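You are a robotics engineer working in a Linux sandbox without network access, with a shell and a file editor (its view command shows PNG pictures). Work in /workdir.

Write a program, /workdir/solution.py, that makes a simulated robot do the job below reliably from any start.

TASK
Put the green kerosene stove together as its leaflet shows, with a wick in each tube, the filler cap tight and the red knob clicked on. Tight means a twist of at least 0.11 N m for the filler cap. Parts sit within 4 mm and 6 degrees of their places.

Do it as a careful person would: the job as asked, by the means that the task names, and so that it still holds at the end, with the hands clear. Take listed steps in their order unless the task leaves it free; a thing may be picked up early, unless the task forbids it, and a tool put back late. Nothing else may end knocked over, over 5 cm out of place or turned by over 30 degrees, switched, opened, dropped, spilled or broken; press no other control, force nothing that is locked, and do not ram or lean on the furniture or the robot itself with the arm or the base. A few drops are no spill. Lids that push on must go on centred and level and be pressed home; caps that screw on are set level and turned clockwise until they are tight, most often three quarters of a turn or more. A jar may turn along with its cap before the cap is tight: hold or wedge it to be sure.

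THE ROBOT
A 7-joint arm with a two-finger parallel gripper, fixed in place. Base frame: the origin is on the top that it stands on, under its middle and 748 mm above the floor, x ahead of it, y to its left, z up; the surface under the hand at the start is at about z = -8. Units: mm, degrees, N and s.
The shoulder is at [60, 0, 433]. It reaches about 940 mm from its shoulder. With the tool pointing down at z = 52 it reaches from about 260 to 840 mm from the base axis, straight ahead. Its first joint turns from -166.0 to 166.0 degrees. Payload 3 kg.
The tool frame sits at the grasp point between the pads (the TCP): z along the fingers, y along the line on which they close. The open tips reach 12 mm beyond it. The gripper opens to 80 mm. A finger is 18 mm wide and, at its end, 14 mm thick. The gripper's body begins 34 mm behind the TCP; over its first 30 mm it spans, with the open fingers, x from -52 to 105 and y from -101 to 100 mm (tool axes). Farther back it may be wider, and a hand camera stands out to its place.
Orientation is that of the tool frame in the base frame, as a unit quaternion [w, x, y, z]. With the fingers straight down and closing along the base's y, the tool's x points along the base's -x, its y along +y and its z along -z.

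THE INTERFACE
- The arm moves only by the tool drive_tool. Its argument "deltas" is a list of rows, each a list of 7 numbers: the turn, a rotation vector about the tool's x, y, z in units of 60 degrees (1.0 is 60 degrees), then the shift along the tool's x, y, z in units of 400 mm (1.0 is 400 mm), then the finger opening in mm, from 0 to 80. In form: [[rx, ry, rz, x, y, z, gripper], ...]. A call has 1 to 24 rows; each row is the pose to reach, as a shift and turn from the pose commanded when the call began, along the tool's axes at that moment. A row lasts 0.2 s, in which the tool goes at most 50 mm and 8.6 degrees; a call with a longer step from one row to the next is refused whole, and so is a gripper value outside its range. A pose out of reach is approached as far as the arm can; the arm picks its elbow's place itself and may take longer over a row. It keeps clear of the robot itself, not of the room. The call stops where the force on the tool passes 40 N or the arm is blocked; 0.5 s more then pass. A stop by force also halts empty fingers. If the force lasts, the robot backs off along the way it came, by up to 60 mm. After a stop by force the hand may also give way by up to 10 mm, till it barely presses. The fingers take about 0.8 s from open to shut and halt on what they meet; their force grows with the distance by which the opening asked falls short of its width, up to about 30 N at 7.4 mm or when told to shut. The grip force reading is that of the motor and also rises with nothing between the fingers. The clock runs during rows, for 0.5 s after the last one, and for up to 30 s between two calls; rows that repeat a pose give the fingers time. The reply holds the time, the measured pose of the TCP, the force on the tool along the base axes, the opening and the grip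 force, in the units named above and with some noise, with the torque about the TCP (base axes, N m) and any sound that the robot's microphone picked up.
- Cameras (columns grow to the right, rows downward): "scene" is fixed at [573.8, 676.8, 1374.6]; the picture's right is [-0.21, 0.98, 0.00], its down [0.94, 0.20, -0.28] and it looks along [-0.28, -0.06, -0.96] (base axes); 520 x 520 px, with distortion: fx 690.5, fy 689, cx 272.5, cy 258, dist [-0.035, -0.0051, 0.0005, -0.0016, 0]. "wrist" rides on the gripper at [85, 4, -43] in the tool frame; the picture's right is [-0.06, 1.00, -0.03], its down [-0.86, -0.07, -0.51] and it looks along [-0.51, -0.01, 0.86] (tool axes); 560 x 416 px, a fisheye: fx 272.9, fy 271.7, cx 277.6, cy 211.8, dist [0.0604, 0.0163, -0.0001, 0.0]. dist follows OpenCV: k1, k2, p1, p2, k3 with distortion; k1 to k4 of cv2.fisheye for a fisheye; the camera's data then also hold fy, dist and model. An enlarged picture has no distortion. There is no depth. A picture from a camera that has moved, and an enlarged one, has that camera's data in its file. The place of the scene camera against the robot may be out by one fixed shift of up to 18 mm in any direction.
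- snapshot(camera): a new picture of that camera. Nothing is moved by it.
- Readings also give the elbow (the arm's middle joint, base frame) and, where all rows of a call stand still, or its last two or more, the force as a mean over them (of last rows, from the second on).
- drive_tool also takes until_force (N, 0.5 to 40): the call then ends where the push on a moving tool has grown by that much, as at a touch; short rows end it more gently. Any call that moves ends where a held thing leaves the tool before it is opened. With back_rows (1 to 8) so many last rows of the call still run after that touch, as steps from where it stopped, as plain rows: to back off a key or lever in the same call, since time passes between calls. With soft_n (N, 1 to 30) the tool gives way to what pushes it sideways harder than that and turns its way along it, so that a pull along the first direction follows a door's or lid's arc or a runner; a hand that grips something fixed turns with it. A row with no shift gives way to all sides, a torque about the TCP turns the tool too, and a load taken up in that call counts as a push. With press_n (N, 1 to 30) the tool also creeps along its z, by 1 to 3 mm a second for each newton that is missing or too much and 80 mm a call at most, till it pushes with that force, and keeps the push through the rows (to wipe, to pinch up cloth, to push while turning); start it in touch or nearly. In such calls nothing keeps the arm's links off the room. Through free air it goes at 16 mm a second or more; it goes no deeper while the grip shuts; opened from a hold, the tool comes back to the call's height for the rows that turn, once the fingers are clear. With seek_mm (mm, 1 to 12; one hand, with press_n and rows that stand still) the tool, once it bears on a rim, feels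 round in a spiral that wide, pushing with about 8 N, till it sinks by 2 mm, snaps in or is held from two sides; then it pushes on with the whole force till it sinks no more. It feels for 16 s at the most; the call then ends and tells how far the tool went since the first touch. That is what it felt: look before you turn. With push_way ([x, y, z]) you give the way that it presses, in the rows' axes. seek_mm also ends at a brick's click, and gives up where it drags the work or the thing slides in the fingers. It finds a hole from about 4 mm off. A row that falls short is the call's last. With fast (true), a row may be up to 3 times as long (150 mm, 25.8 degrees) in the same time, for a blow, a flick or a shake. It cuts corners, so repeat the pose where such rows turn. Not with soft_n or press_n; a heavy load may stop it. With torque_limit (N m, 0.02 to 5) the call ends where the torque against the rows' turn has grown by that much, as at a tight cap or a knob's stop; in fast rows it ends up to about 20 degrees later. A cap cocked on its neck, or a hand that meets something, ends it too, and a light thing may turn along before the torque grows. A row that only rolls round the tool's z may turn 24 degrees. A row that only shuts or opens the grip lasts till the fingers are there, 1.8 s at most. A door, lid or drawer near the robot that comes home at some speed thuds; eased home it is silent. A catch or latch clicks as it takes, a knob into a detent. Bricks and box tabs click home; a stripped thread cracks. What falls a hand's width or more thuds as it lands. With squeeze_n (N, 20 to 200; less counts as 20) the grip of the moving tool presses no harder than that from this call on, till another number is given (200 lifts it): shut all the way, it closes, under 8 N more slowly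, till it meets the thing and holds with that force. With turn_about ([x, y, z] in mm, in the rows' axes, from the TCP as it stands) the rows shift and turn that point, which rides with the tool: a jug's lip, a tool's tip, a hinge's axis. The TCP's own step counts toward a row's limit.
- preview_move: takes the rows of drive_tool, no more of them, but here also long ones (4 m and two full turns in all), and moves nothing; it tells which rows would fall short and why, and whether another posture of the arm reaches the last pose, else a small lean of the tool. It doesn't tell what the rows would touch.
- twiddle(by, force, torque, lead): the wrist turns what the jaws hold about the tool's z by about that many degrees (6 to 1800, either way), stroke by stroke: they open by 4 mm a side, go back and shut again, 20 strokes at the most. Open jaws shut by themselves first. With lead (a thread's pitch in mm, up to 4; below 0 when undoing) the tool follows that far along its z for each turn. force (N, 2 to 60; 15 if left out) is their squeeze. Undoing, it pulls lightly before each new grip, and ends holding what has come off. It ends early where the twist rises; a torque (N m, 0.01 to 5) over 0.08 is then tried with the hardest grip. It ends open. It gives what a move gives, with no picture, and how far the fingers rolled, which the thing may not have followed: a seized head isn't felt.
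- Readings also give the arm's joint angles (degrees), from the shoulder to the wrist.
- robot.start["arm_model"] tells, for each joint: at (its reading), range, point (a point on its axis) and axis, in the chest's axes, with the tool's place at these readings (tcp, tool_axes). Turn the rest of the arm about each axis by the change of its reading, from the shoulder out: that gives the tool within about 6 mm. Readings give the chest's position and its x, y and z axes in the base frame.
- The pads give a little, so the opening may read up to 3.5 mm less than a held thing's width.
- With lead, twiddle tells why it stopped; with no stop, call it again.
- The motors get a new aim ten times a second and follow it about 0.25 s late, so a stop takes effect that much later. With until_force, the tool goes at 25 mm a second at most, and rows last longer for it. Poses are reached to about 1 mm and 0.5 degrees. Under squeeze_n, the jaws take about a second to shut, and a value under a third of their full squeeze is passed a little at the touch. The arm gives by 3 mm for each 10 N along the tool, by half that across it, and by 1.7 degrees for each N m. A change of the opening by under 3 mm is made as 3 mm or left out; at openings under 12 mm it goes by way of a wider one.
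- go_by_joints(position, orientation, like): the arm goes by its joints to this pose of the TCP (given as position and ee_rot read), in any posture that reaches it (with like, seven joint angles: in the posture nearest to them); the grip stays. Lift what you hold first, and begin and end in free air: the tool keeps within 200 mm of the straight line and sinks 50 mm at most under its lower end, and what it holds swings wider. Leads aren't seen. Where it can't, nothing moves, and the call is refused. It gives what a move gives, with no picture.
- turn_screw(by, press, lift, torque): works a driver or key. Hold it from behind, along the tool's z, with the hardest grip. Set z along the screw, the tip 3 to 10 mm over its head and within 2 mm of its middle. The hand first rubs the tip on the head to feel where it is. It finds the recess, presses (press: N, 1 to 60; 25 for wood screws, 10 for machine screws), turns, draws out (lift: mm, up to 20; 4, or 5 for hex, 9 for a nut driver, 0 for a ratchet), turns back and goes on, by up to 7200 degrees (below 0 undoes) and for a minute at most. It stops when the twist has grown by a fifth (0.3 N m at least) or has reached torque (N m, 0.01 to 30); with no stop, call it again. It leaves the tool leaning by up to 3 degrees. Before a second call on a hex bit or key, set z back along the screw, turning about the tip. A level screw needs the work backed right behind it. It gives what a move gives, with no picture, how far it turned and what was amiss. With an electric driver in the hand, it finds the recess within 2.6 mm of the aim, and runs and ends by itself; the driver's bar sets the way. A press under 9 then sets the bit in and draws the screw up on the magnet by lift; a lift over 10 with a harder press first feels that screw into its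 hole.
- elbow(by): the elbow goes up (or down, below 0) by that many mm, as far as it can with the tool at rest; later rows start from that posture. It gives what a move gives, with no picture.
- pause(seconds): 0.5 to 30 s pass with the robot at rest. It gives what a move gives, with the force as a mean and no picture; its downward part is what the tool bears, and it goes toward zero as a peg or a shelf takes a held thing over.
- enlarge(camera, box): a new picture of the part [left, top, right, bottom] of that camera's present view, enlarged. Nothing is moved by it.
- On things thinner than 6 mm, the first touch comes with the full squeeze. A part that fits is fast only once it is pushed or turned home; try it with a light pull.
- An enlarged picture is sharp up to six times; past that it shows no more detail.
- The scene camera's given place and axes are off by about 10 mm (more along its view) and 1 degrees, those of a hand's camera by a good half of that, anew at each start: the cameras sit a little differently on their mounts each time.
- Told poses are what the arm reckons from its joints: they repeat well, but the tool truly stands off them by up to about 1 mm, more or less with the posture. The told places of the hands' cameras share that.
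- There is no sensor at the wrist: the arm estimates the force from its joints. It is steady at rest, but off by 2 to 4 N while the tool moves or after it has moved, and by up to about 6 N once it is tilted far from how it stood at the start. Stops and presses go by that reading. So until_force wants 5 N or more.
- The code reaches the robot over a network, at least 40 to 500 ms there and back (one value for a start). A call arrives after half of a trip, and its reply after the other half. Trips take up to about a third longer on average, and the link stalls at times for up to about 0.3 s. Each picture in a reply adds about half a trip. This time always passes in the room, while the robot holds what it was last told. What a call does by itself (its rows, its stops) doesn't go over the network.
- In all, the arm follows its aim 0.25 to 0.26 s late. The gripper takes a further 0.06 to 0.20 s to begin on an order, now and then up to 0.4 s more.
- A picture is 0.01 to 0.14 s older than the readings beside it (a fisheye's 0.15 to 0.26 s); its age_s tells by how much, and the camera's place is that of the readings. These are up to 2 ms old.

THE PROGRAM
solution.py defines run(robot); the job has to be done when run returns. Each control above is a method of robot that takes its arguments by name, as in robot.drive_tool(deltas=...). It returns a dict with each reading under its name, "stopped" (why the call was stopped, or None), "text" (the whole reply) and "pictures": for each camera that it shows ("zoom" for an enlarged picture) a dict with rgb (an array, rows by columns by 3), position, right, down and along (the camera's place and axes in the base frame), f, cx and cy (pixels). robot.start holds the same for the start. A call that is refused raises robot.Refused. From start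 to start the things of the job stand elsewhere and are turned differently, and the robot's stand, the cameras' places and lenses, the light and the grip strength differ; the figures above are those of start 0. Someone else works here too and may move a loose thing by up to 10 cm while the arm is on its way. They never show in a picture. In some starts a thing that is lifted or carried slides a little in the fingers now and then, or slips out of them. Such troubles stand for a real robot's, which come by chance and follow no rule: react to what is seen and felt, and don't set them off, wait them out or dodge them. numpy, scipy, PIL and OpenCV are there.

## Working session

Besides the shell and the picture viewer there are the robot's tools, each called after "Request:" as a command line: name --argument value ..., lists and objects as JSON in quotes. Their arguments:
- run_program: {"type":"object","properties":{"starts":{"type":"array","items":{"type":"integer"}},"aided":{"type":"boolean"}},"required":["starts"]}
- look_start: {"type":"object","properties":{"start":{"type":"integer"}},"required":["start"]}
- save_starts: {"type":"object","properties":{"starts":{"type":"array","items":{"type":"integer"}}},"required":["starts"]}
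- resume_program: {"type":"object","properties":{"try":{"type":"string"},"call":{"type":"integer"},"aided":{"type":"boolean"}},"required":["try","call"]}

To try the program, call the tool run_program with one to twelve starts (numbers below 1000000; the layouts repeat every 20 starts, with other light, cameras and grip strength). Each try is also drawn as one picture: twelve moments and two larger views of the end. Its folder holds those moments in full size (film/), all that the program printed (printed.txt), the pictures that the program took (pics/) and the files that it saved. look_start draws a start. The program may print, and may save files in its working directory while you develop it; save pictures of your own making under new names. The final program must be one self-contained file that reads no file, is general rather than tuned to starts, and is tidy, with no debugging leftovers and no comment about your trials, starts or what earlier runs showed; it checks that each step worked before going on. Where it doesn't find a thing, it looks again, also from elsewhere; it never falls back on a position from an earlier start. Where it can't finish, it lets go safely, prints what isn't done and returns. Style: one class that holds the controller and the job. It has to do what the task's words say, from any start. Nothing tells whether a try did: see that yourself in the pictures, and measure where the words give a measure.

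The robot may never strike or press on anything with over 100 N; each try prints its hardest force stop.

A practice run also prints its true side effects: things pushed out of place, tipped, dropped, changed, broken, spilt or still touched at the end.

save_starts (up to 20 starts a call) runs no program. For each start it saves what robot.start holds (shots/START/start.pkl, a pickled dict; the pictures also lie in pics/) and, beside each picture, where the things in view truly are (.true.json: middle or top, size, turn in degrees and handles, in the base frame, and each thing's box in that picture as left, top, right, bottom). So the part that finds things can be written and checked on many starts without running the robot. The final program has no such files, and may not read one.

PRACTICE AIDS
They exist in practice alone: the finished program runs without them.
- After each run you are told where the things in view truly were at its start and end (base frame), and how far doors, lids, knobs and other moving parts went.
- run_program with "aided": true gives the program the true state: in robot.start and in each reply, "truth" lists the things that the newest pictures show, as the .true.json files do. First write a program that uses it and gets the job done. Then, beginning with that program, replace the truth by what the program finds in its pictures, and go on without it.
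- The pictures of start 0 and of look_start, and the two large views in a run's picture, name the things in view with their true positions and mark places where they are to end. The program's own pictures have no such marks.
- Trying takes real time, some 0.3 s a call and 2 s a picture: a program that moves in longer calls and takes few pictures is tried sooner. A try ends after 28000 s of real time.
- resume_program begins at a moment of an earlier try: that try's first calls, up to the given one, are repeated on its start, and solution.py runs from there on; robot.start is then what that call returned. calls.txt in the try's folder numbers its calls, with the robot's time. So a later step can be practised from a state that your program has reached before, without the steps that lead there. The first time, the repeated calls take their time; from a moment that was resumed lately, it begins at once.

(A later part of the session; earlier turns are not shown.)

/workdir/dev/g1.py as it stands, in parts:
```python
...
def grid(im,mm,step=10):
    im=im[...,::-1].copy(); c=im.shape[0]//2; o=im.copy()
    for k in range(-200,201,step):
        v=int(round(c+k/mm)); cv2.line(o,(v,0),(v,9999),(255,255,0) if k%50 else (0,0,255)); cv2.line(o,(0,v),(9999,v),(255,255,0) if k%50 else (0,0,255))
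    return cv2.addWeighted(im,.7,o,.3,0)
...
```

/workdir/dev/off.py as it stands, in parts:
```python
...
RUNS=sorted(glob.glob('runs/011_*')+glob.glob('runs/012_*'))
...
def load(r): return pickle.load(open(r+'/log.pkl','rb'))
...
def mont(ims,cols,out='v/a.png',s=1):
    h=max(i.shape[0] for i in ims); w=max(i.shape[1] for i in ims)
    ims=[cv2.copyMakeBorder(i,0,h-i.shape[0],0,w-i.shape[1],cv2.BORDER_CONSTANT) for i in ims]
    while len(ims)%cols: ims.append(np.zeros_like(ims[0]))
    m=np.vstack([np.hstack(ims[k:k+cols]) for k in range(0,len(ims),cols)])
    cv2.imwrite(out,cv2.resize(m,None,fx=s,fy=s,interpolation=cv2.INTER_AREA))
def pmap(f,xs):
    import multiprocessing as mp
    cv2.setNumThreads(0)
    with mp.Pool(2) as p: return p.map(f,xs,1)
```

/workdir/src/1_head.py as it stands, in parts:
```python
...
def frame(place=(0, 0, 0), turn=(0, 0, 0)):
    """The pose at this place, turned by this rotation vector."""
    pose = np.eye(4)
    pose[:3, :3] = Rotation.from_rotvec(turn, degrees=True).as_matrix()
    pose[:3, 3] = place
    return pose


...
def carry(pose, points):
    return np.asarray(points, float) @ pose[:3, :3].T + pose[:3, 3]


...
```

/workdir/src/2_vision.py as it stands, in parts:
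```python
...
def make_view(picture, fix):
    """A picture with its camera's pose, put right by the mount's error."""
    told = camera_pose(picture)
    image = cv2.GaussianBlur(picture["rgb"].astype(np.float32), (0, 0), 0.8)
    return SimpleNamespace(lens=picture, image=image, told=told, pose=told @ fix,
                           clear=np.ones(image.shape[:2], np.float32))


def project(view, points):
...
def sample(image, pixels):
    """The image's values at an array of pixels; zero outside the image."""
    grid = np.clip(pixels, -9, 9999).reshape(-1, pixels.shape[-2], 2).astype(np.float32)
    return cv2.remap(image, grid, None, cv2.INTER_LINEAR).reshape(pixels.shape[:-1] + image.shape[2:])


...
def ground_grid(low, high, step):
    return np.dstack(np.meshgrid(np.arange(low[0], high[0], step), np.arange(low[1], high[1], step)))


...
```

View /workdir/v/a.png

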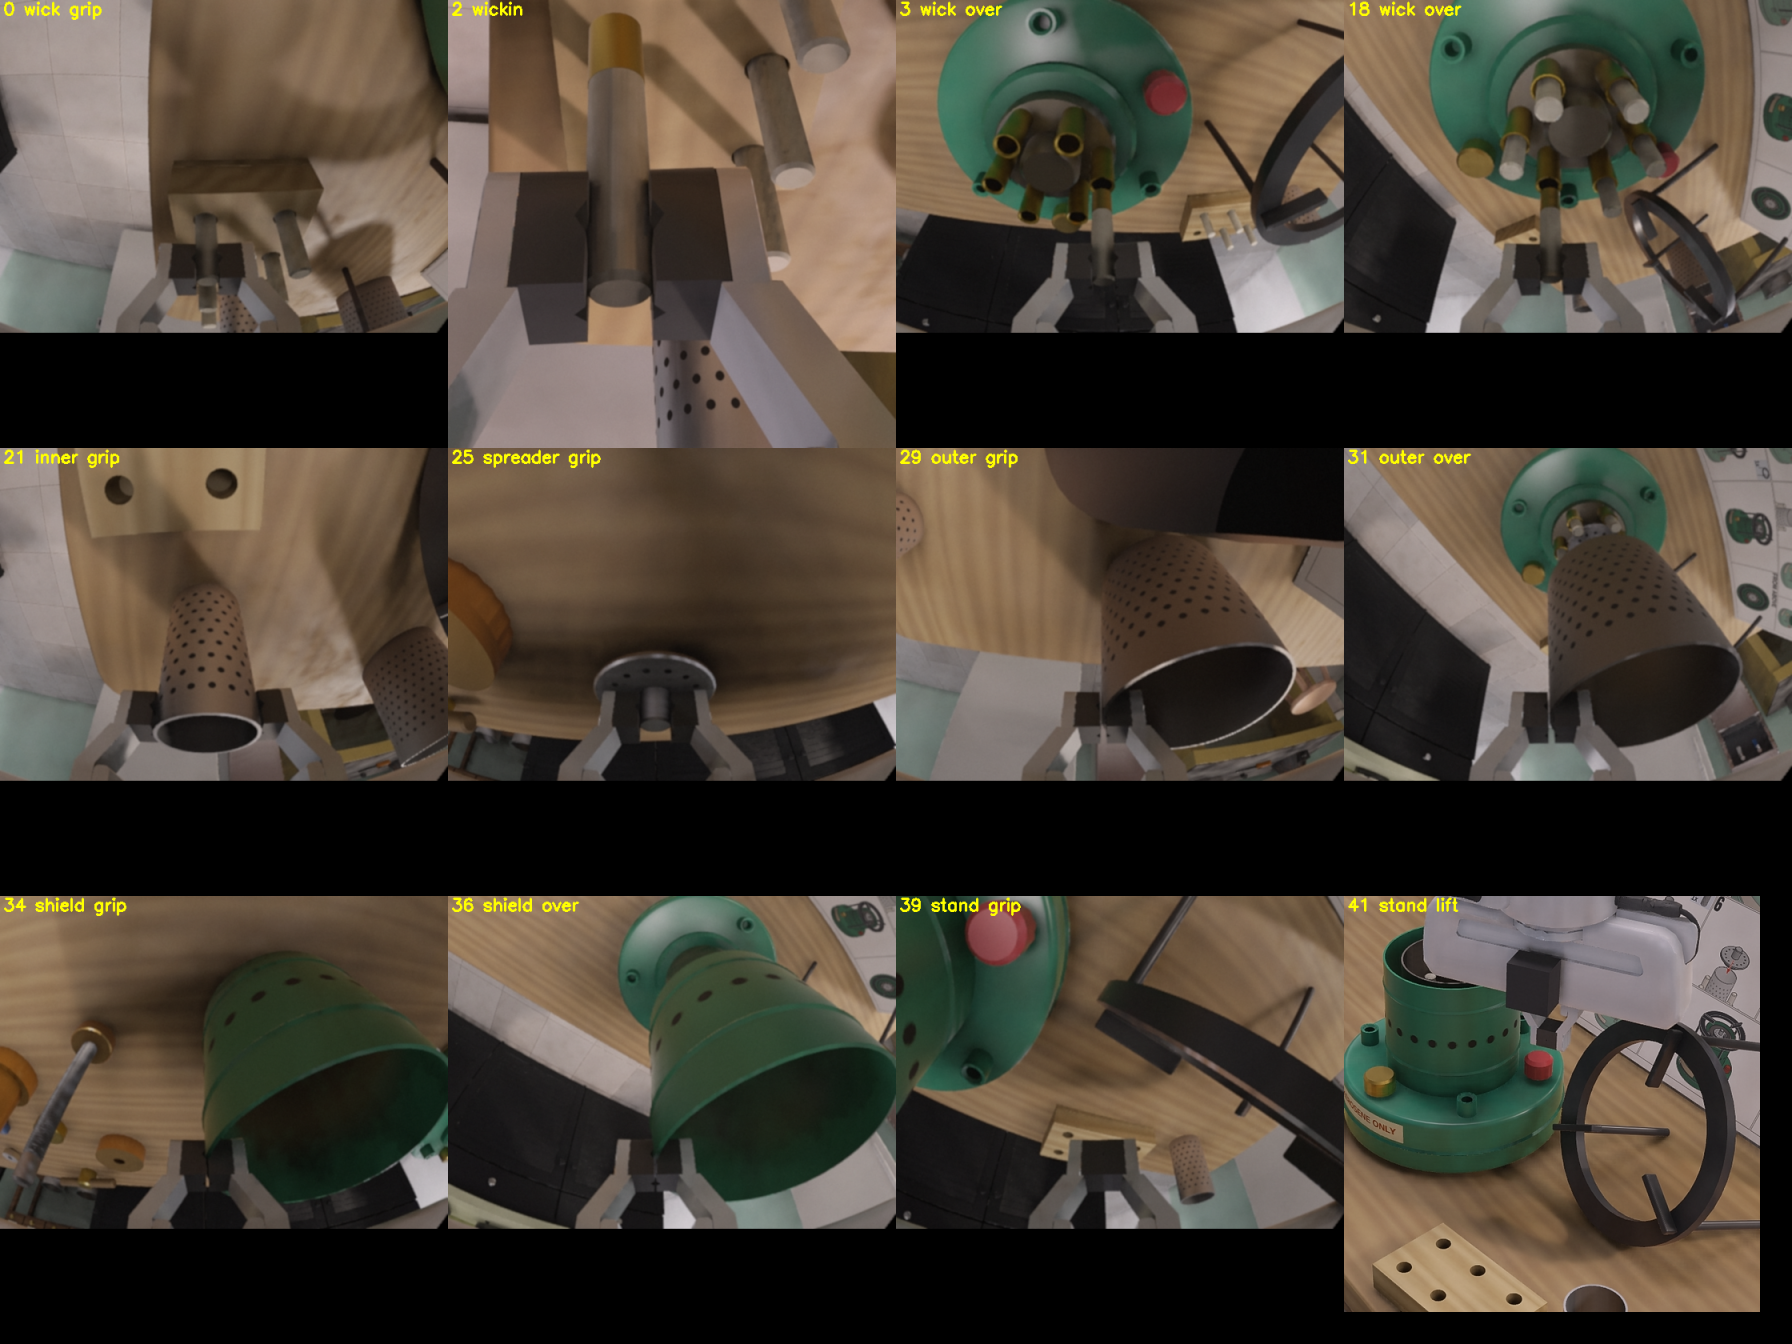

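```bash
cd /workdir && cat > dev/t_ob.py <<'E'
from off import *
CAL=pickle.load(open('dev/cal.pkl','rb'))
def relief(views,grid,table):
    step=grid[0,1,0]-grid[0,0,0]
    level=np.dstack([grid,np.full(grid.shape[:2],table)])
    O=[];M=[]
    for v in views:
        px=project(v,level); O.append(np.log(sample(v.image,px)+15)); M.append(np.float32(sample(v.clear,px)>.99))
    O=np.array(O);M=np.array(M)
    n=M.sum(0).astype(int)
    B=np.take_along_axis(np.sort(np.where(M[...,None]>0,O,np.inf),0),np.maximum((n-1)//2,0)[None,...,None],0)[0]; B[n==0]=0
    Dk=[]
    for o,m in zip(O,M):
        d=o-B; d-=np.median(d[m>0],0); Dk.append(cv2.dilate(np.clip(np.abs(d).max(2)/.12-.5,0,1),np.ones((2,2))))
    F=[(o-cv2.GaussianBlur(o,(0,0),3))*cv2.erode(m,np.ones((13,13)))[...,None] for o,m in zip(O,M)]
    hs=np.arange(0,280,5.); C=[];S=[]
    for h in hs:
        W=[]
        for v,f,d,m in zip(views,F,Dk,M):
            k=(v.pose[2,3]-table)/(v.pose[2,3]-table-h); c=(v.pose[:2,3]-grid[0,0])/step
            A=np.c_[k*np.eye(2),(1-k)*c]
            W.append([cv2.warpAffine(x,A,m.shape[::-1],flags=cv2.WARP_INVERSE_MAP|cv2.INTER_LINEAR) for x in (f,d*m,m)])
        cnt=sum(w[2] for w in W)
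        C.append(sum(w[1] for w in W)/np.maximum(cnt,3))
        tot=sum(w[0] for w in W); sq=sum(w[0]*w[0] for w in W).sum(2)
        S.append(cv2.blur(((tot*tot).sum(2)-sq)/np.maximum(cnt-1,2),(5,5))/(cv2.blur(sq,(5,5))+.003*np.maximum(cnt,3)))
    return hs,np.array(C),np.array(S),B
def one(r):
    t0=time.time(); D=load(r); fix,tank,s=CAL[r]
    V=[make_view(l['pic'],fix) for l in D['log'] if l['tag']=='sv']
    for v in V:
        v.clear[:]=0; cv2.circle(v.clear,(int(v.lens['cx']),int(v.lens['cy'])),250,1,-1); v.clear[270:,:215]=0; v.clear[270:,350:]=0
    c=tank[:2,3]; grid=ground_grid(c-540,c+540,2.0)
    hs,C,S,B=relief(V,grid,tank[2,3])
    H1=hs[np.cumsum(np.r_[C[:1]*0,C[1:]-.7],0).argmax(0)]
    H2=hs[S.argmax(0)]*(S.max(0)>.55)
    col=lambda H:cv2.applyColorMap(np.uint8(np.clip(H,0,255)),cv2.COLORMAP_TURBO)
    ims=[np.uint8(np.clip(np.exp(B)-15,0,255))[...,::-1].copy(),col(H1),col(H2)]
    for t in D['T'].get('plunger',[]):
        for im in ims: cv2.circle(im,tuple(((t['centre'][:2]-grid[0,0])/2).astype(int).tolist()),14,(255,255,255),1)
    print(time.time()-t0)
    return ims
mont(sum(pmap(one,[RUNS[int(a)] for a in sys.argv[1:]]),[]),3)
E
python dev/t_ob.py 1 3 4
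```

```text
3.8674325942993164
3.7883777618408203
3.50295352935791
```

View /workdir/v/a.png

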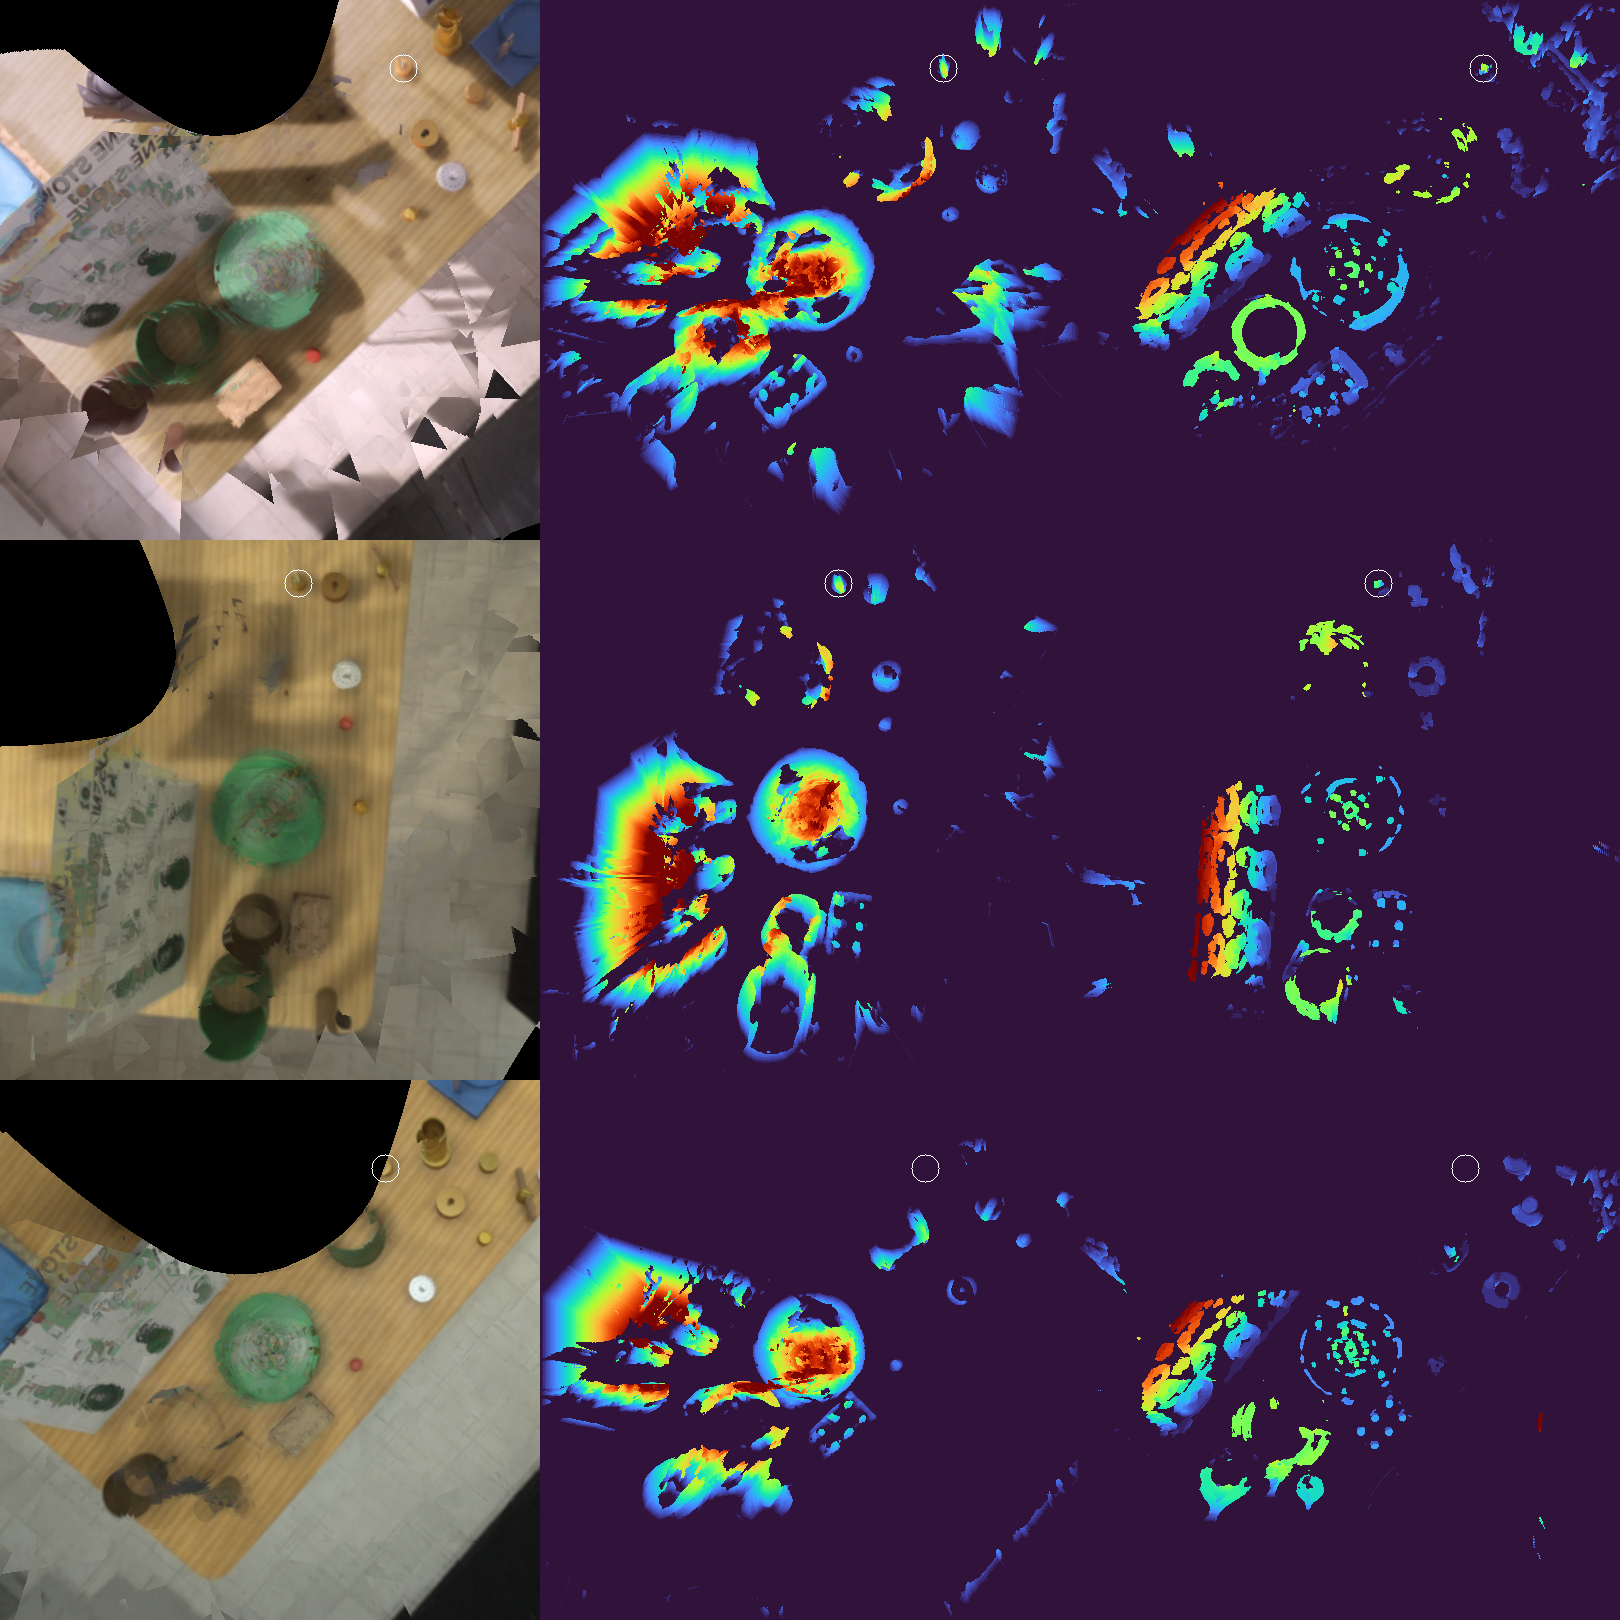

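```bash
cd /workdir
cat > dev/t_x.py <<'E'
from off import *
CAL=pickle.load(open('dev/cal.pkl','rb'))
ims=[]
def box(im,v,P,lo,hi,k,col):
    import itertools
    c=np.array(list(itertools.product(*zip(lo,hi))),float)
    for a,b in itertools.combinations(c,2):
        if (a!=b).sum()==1: cv2.polylines(im,[np.int32((project(v,carry(P,np.linspace(a,b,20)))+.5)*k-.5)],False,col,1,cv2.LINE_AA)
for r in [RUNS[0],RUNS[14]]:
    D=load(r); fix,tank,s=CAL[r]
    l=[l for l in D['log'] if l['tag']=='w heat shield'][0]; v=make_view(l['pic'],fix); P=frame(l['p']); P[:3,:3]=l['R']
    im=cv2.resize(l['pic']['rgb'][...,::-1],None,fx=3,fy=3,interpolation=cv2.INTER_CUBIC)
    box(im,v,P,(-9,40,-6),(9,54,12),3,(0,255,255)); box(im,v,P,(-10,44,-34),(10,70,-6),3,(255,255,0)); box(im,v,P,(-20,-101,-35),(20,101,-34),3,(255,0,255))
    ims.append(im[780:])
mont(ims,1)
ims=[]
for n in (0,10,14,22,24,34):
    S=pickle.load(open('shots/%d/start.pkl'%n,'rb')); v=make_view(S['pictures']['scene'],np.eye(4)); im=S['pictures']['scene']['rgb'][...,::-1].copy()
    box(im,v,np.eye(4),(-190,-190,0),(190,190,100),1,(0,255,255)); ims.append(im)
mont(ims,3,'v/b.png')
E
python dev/t_x.py
```

```text
(no output)
```

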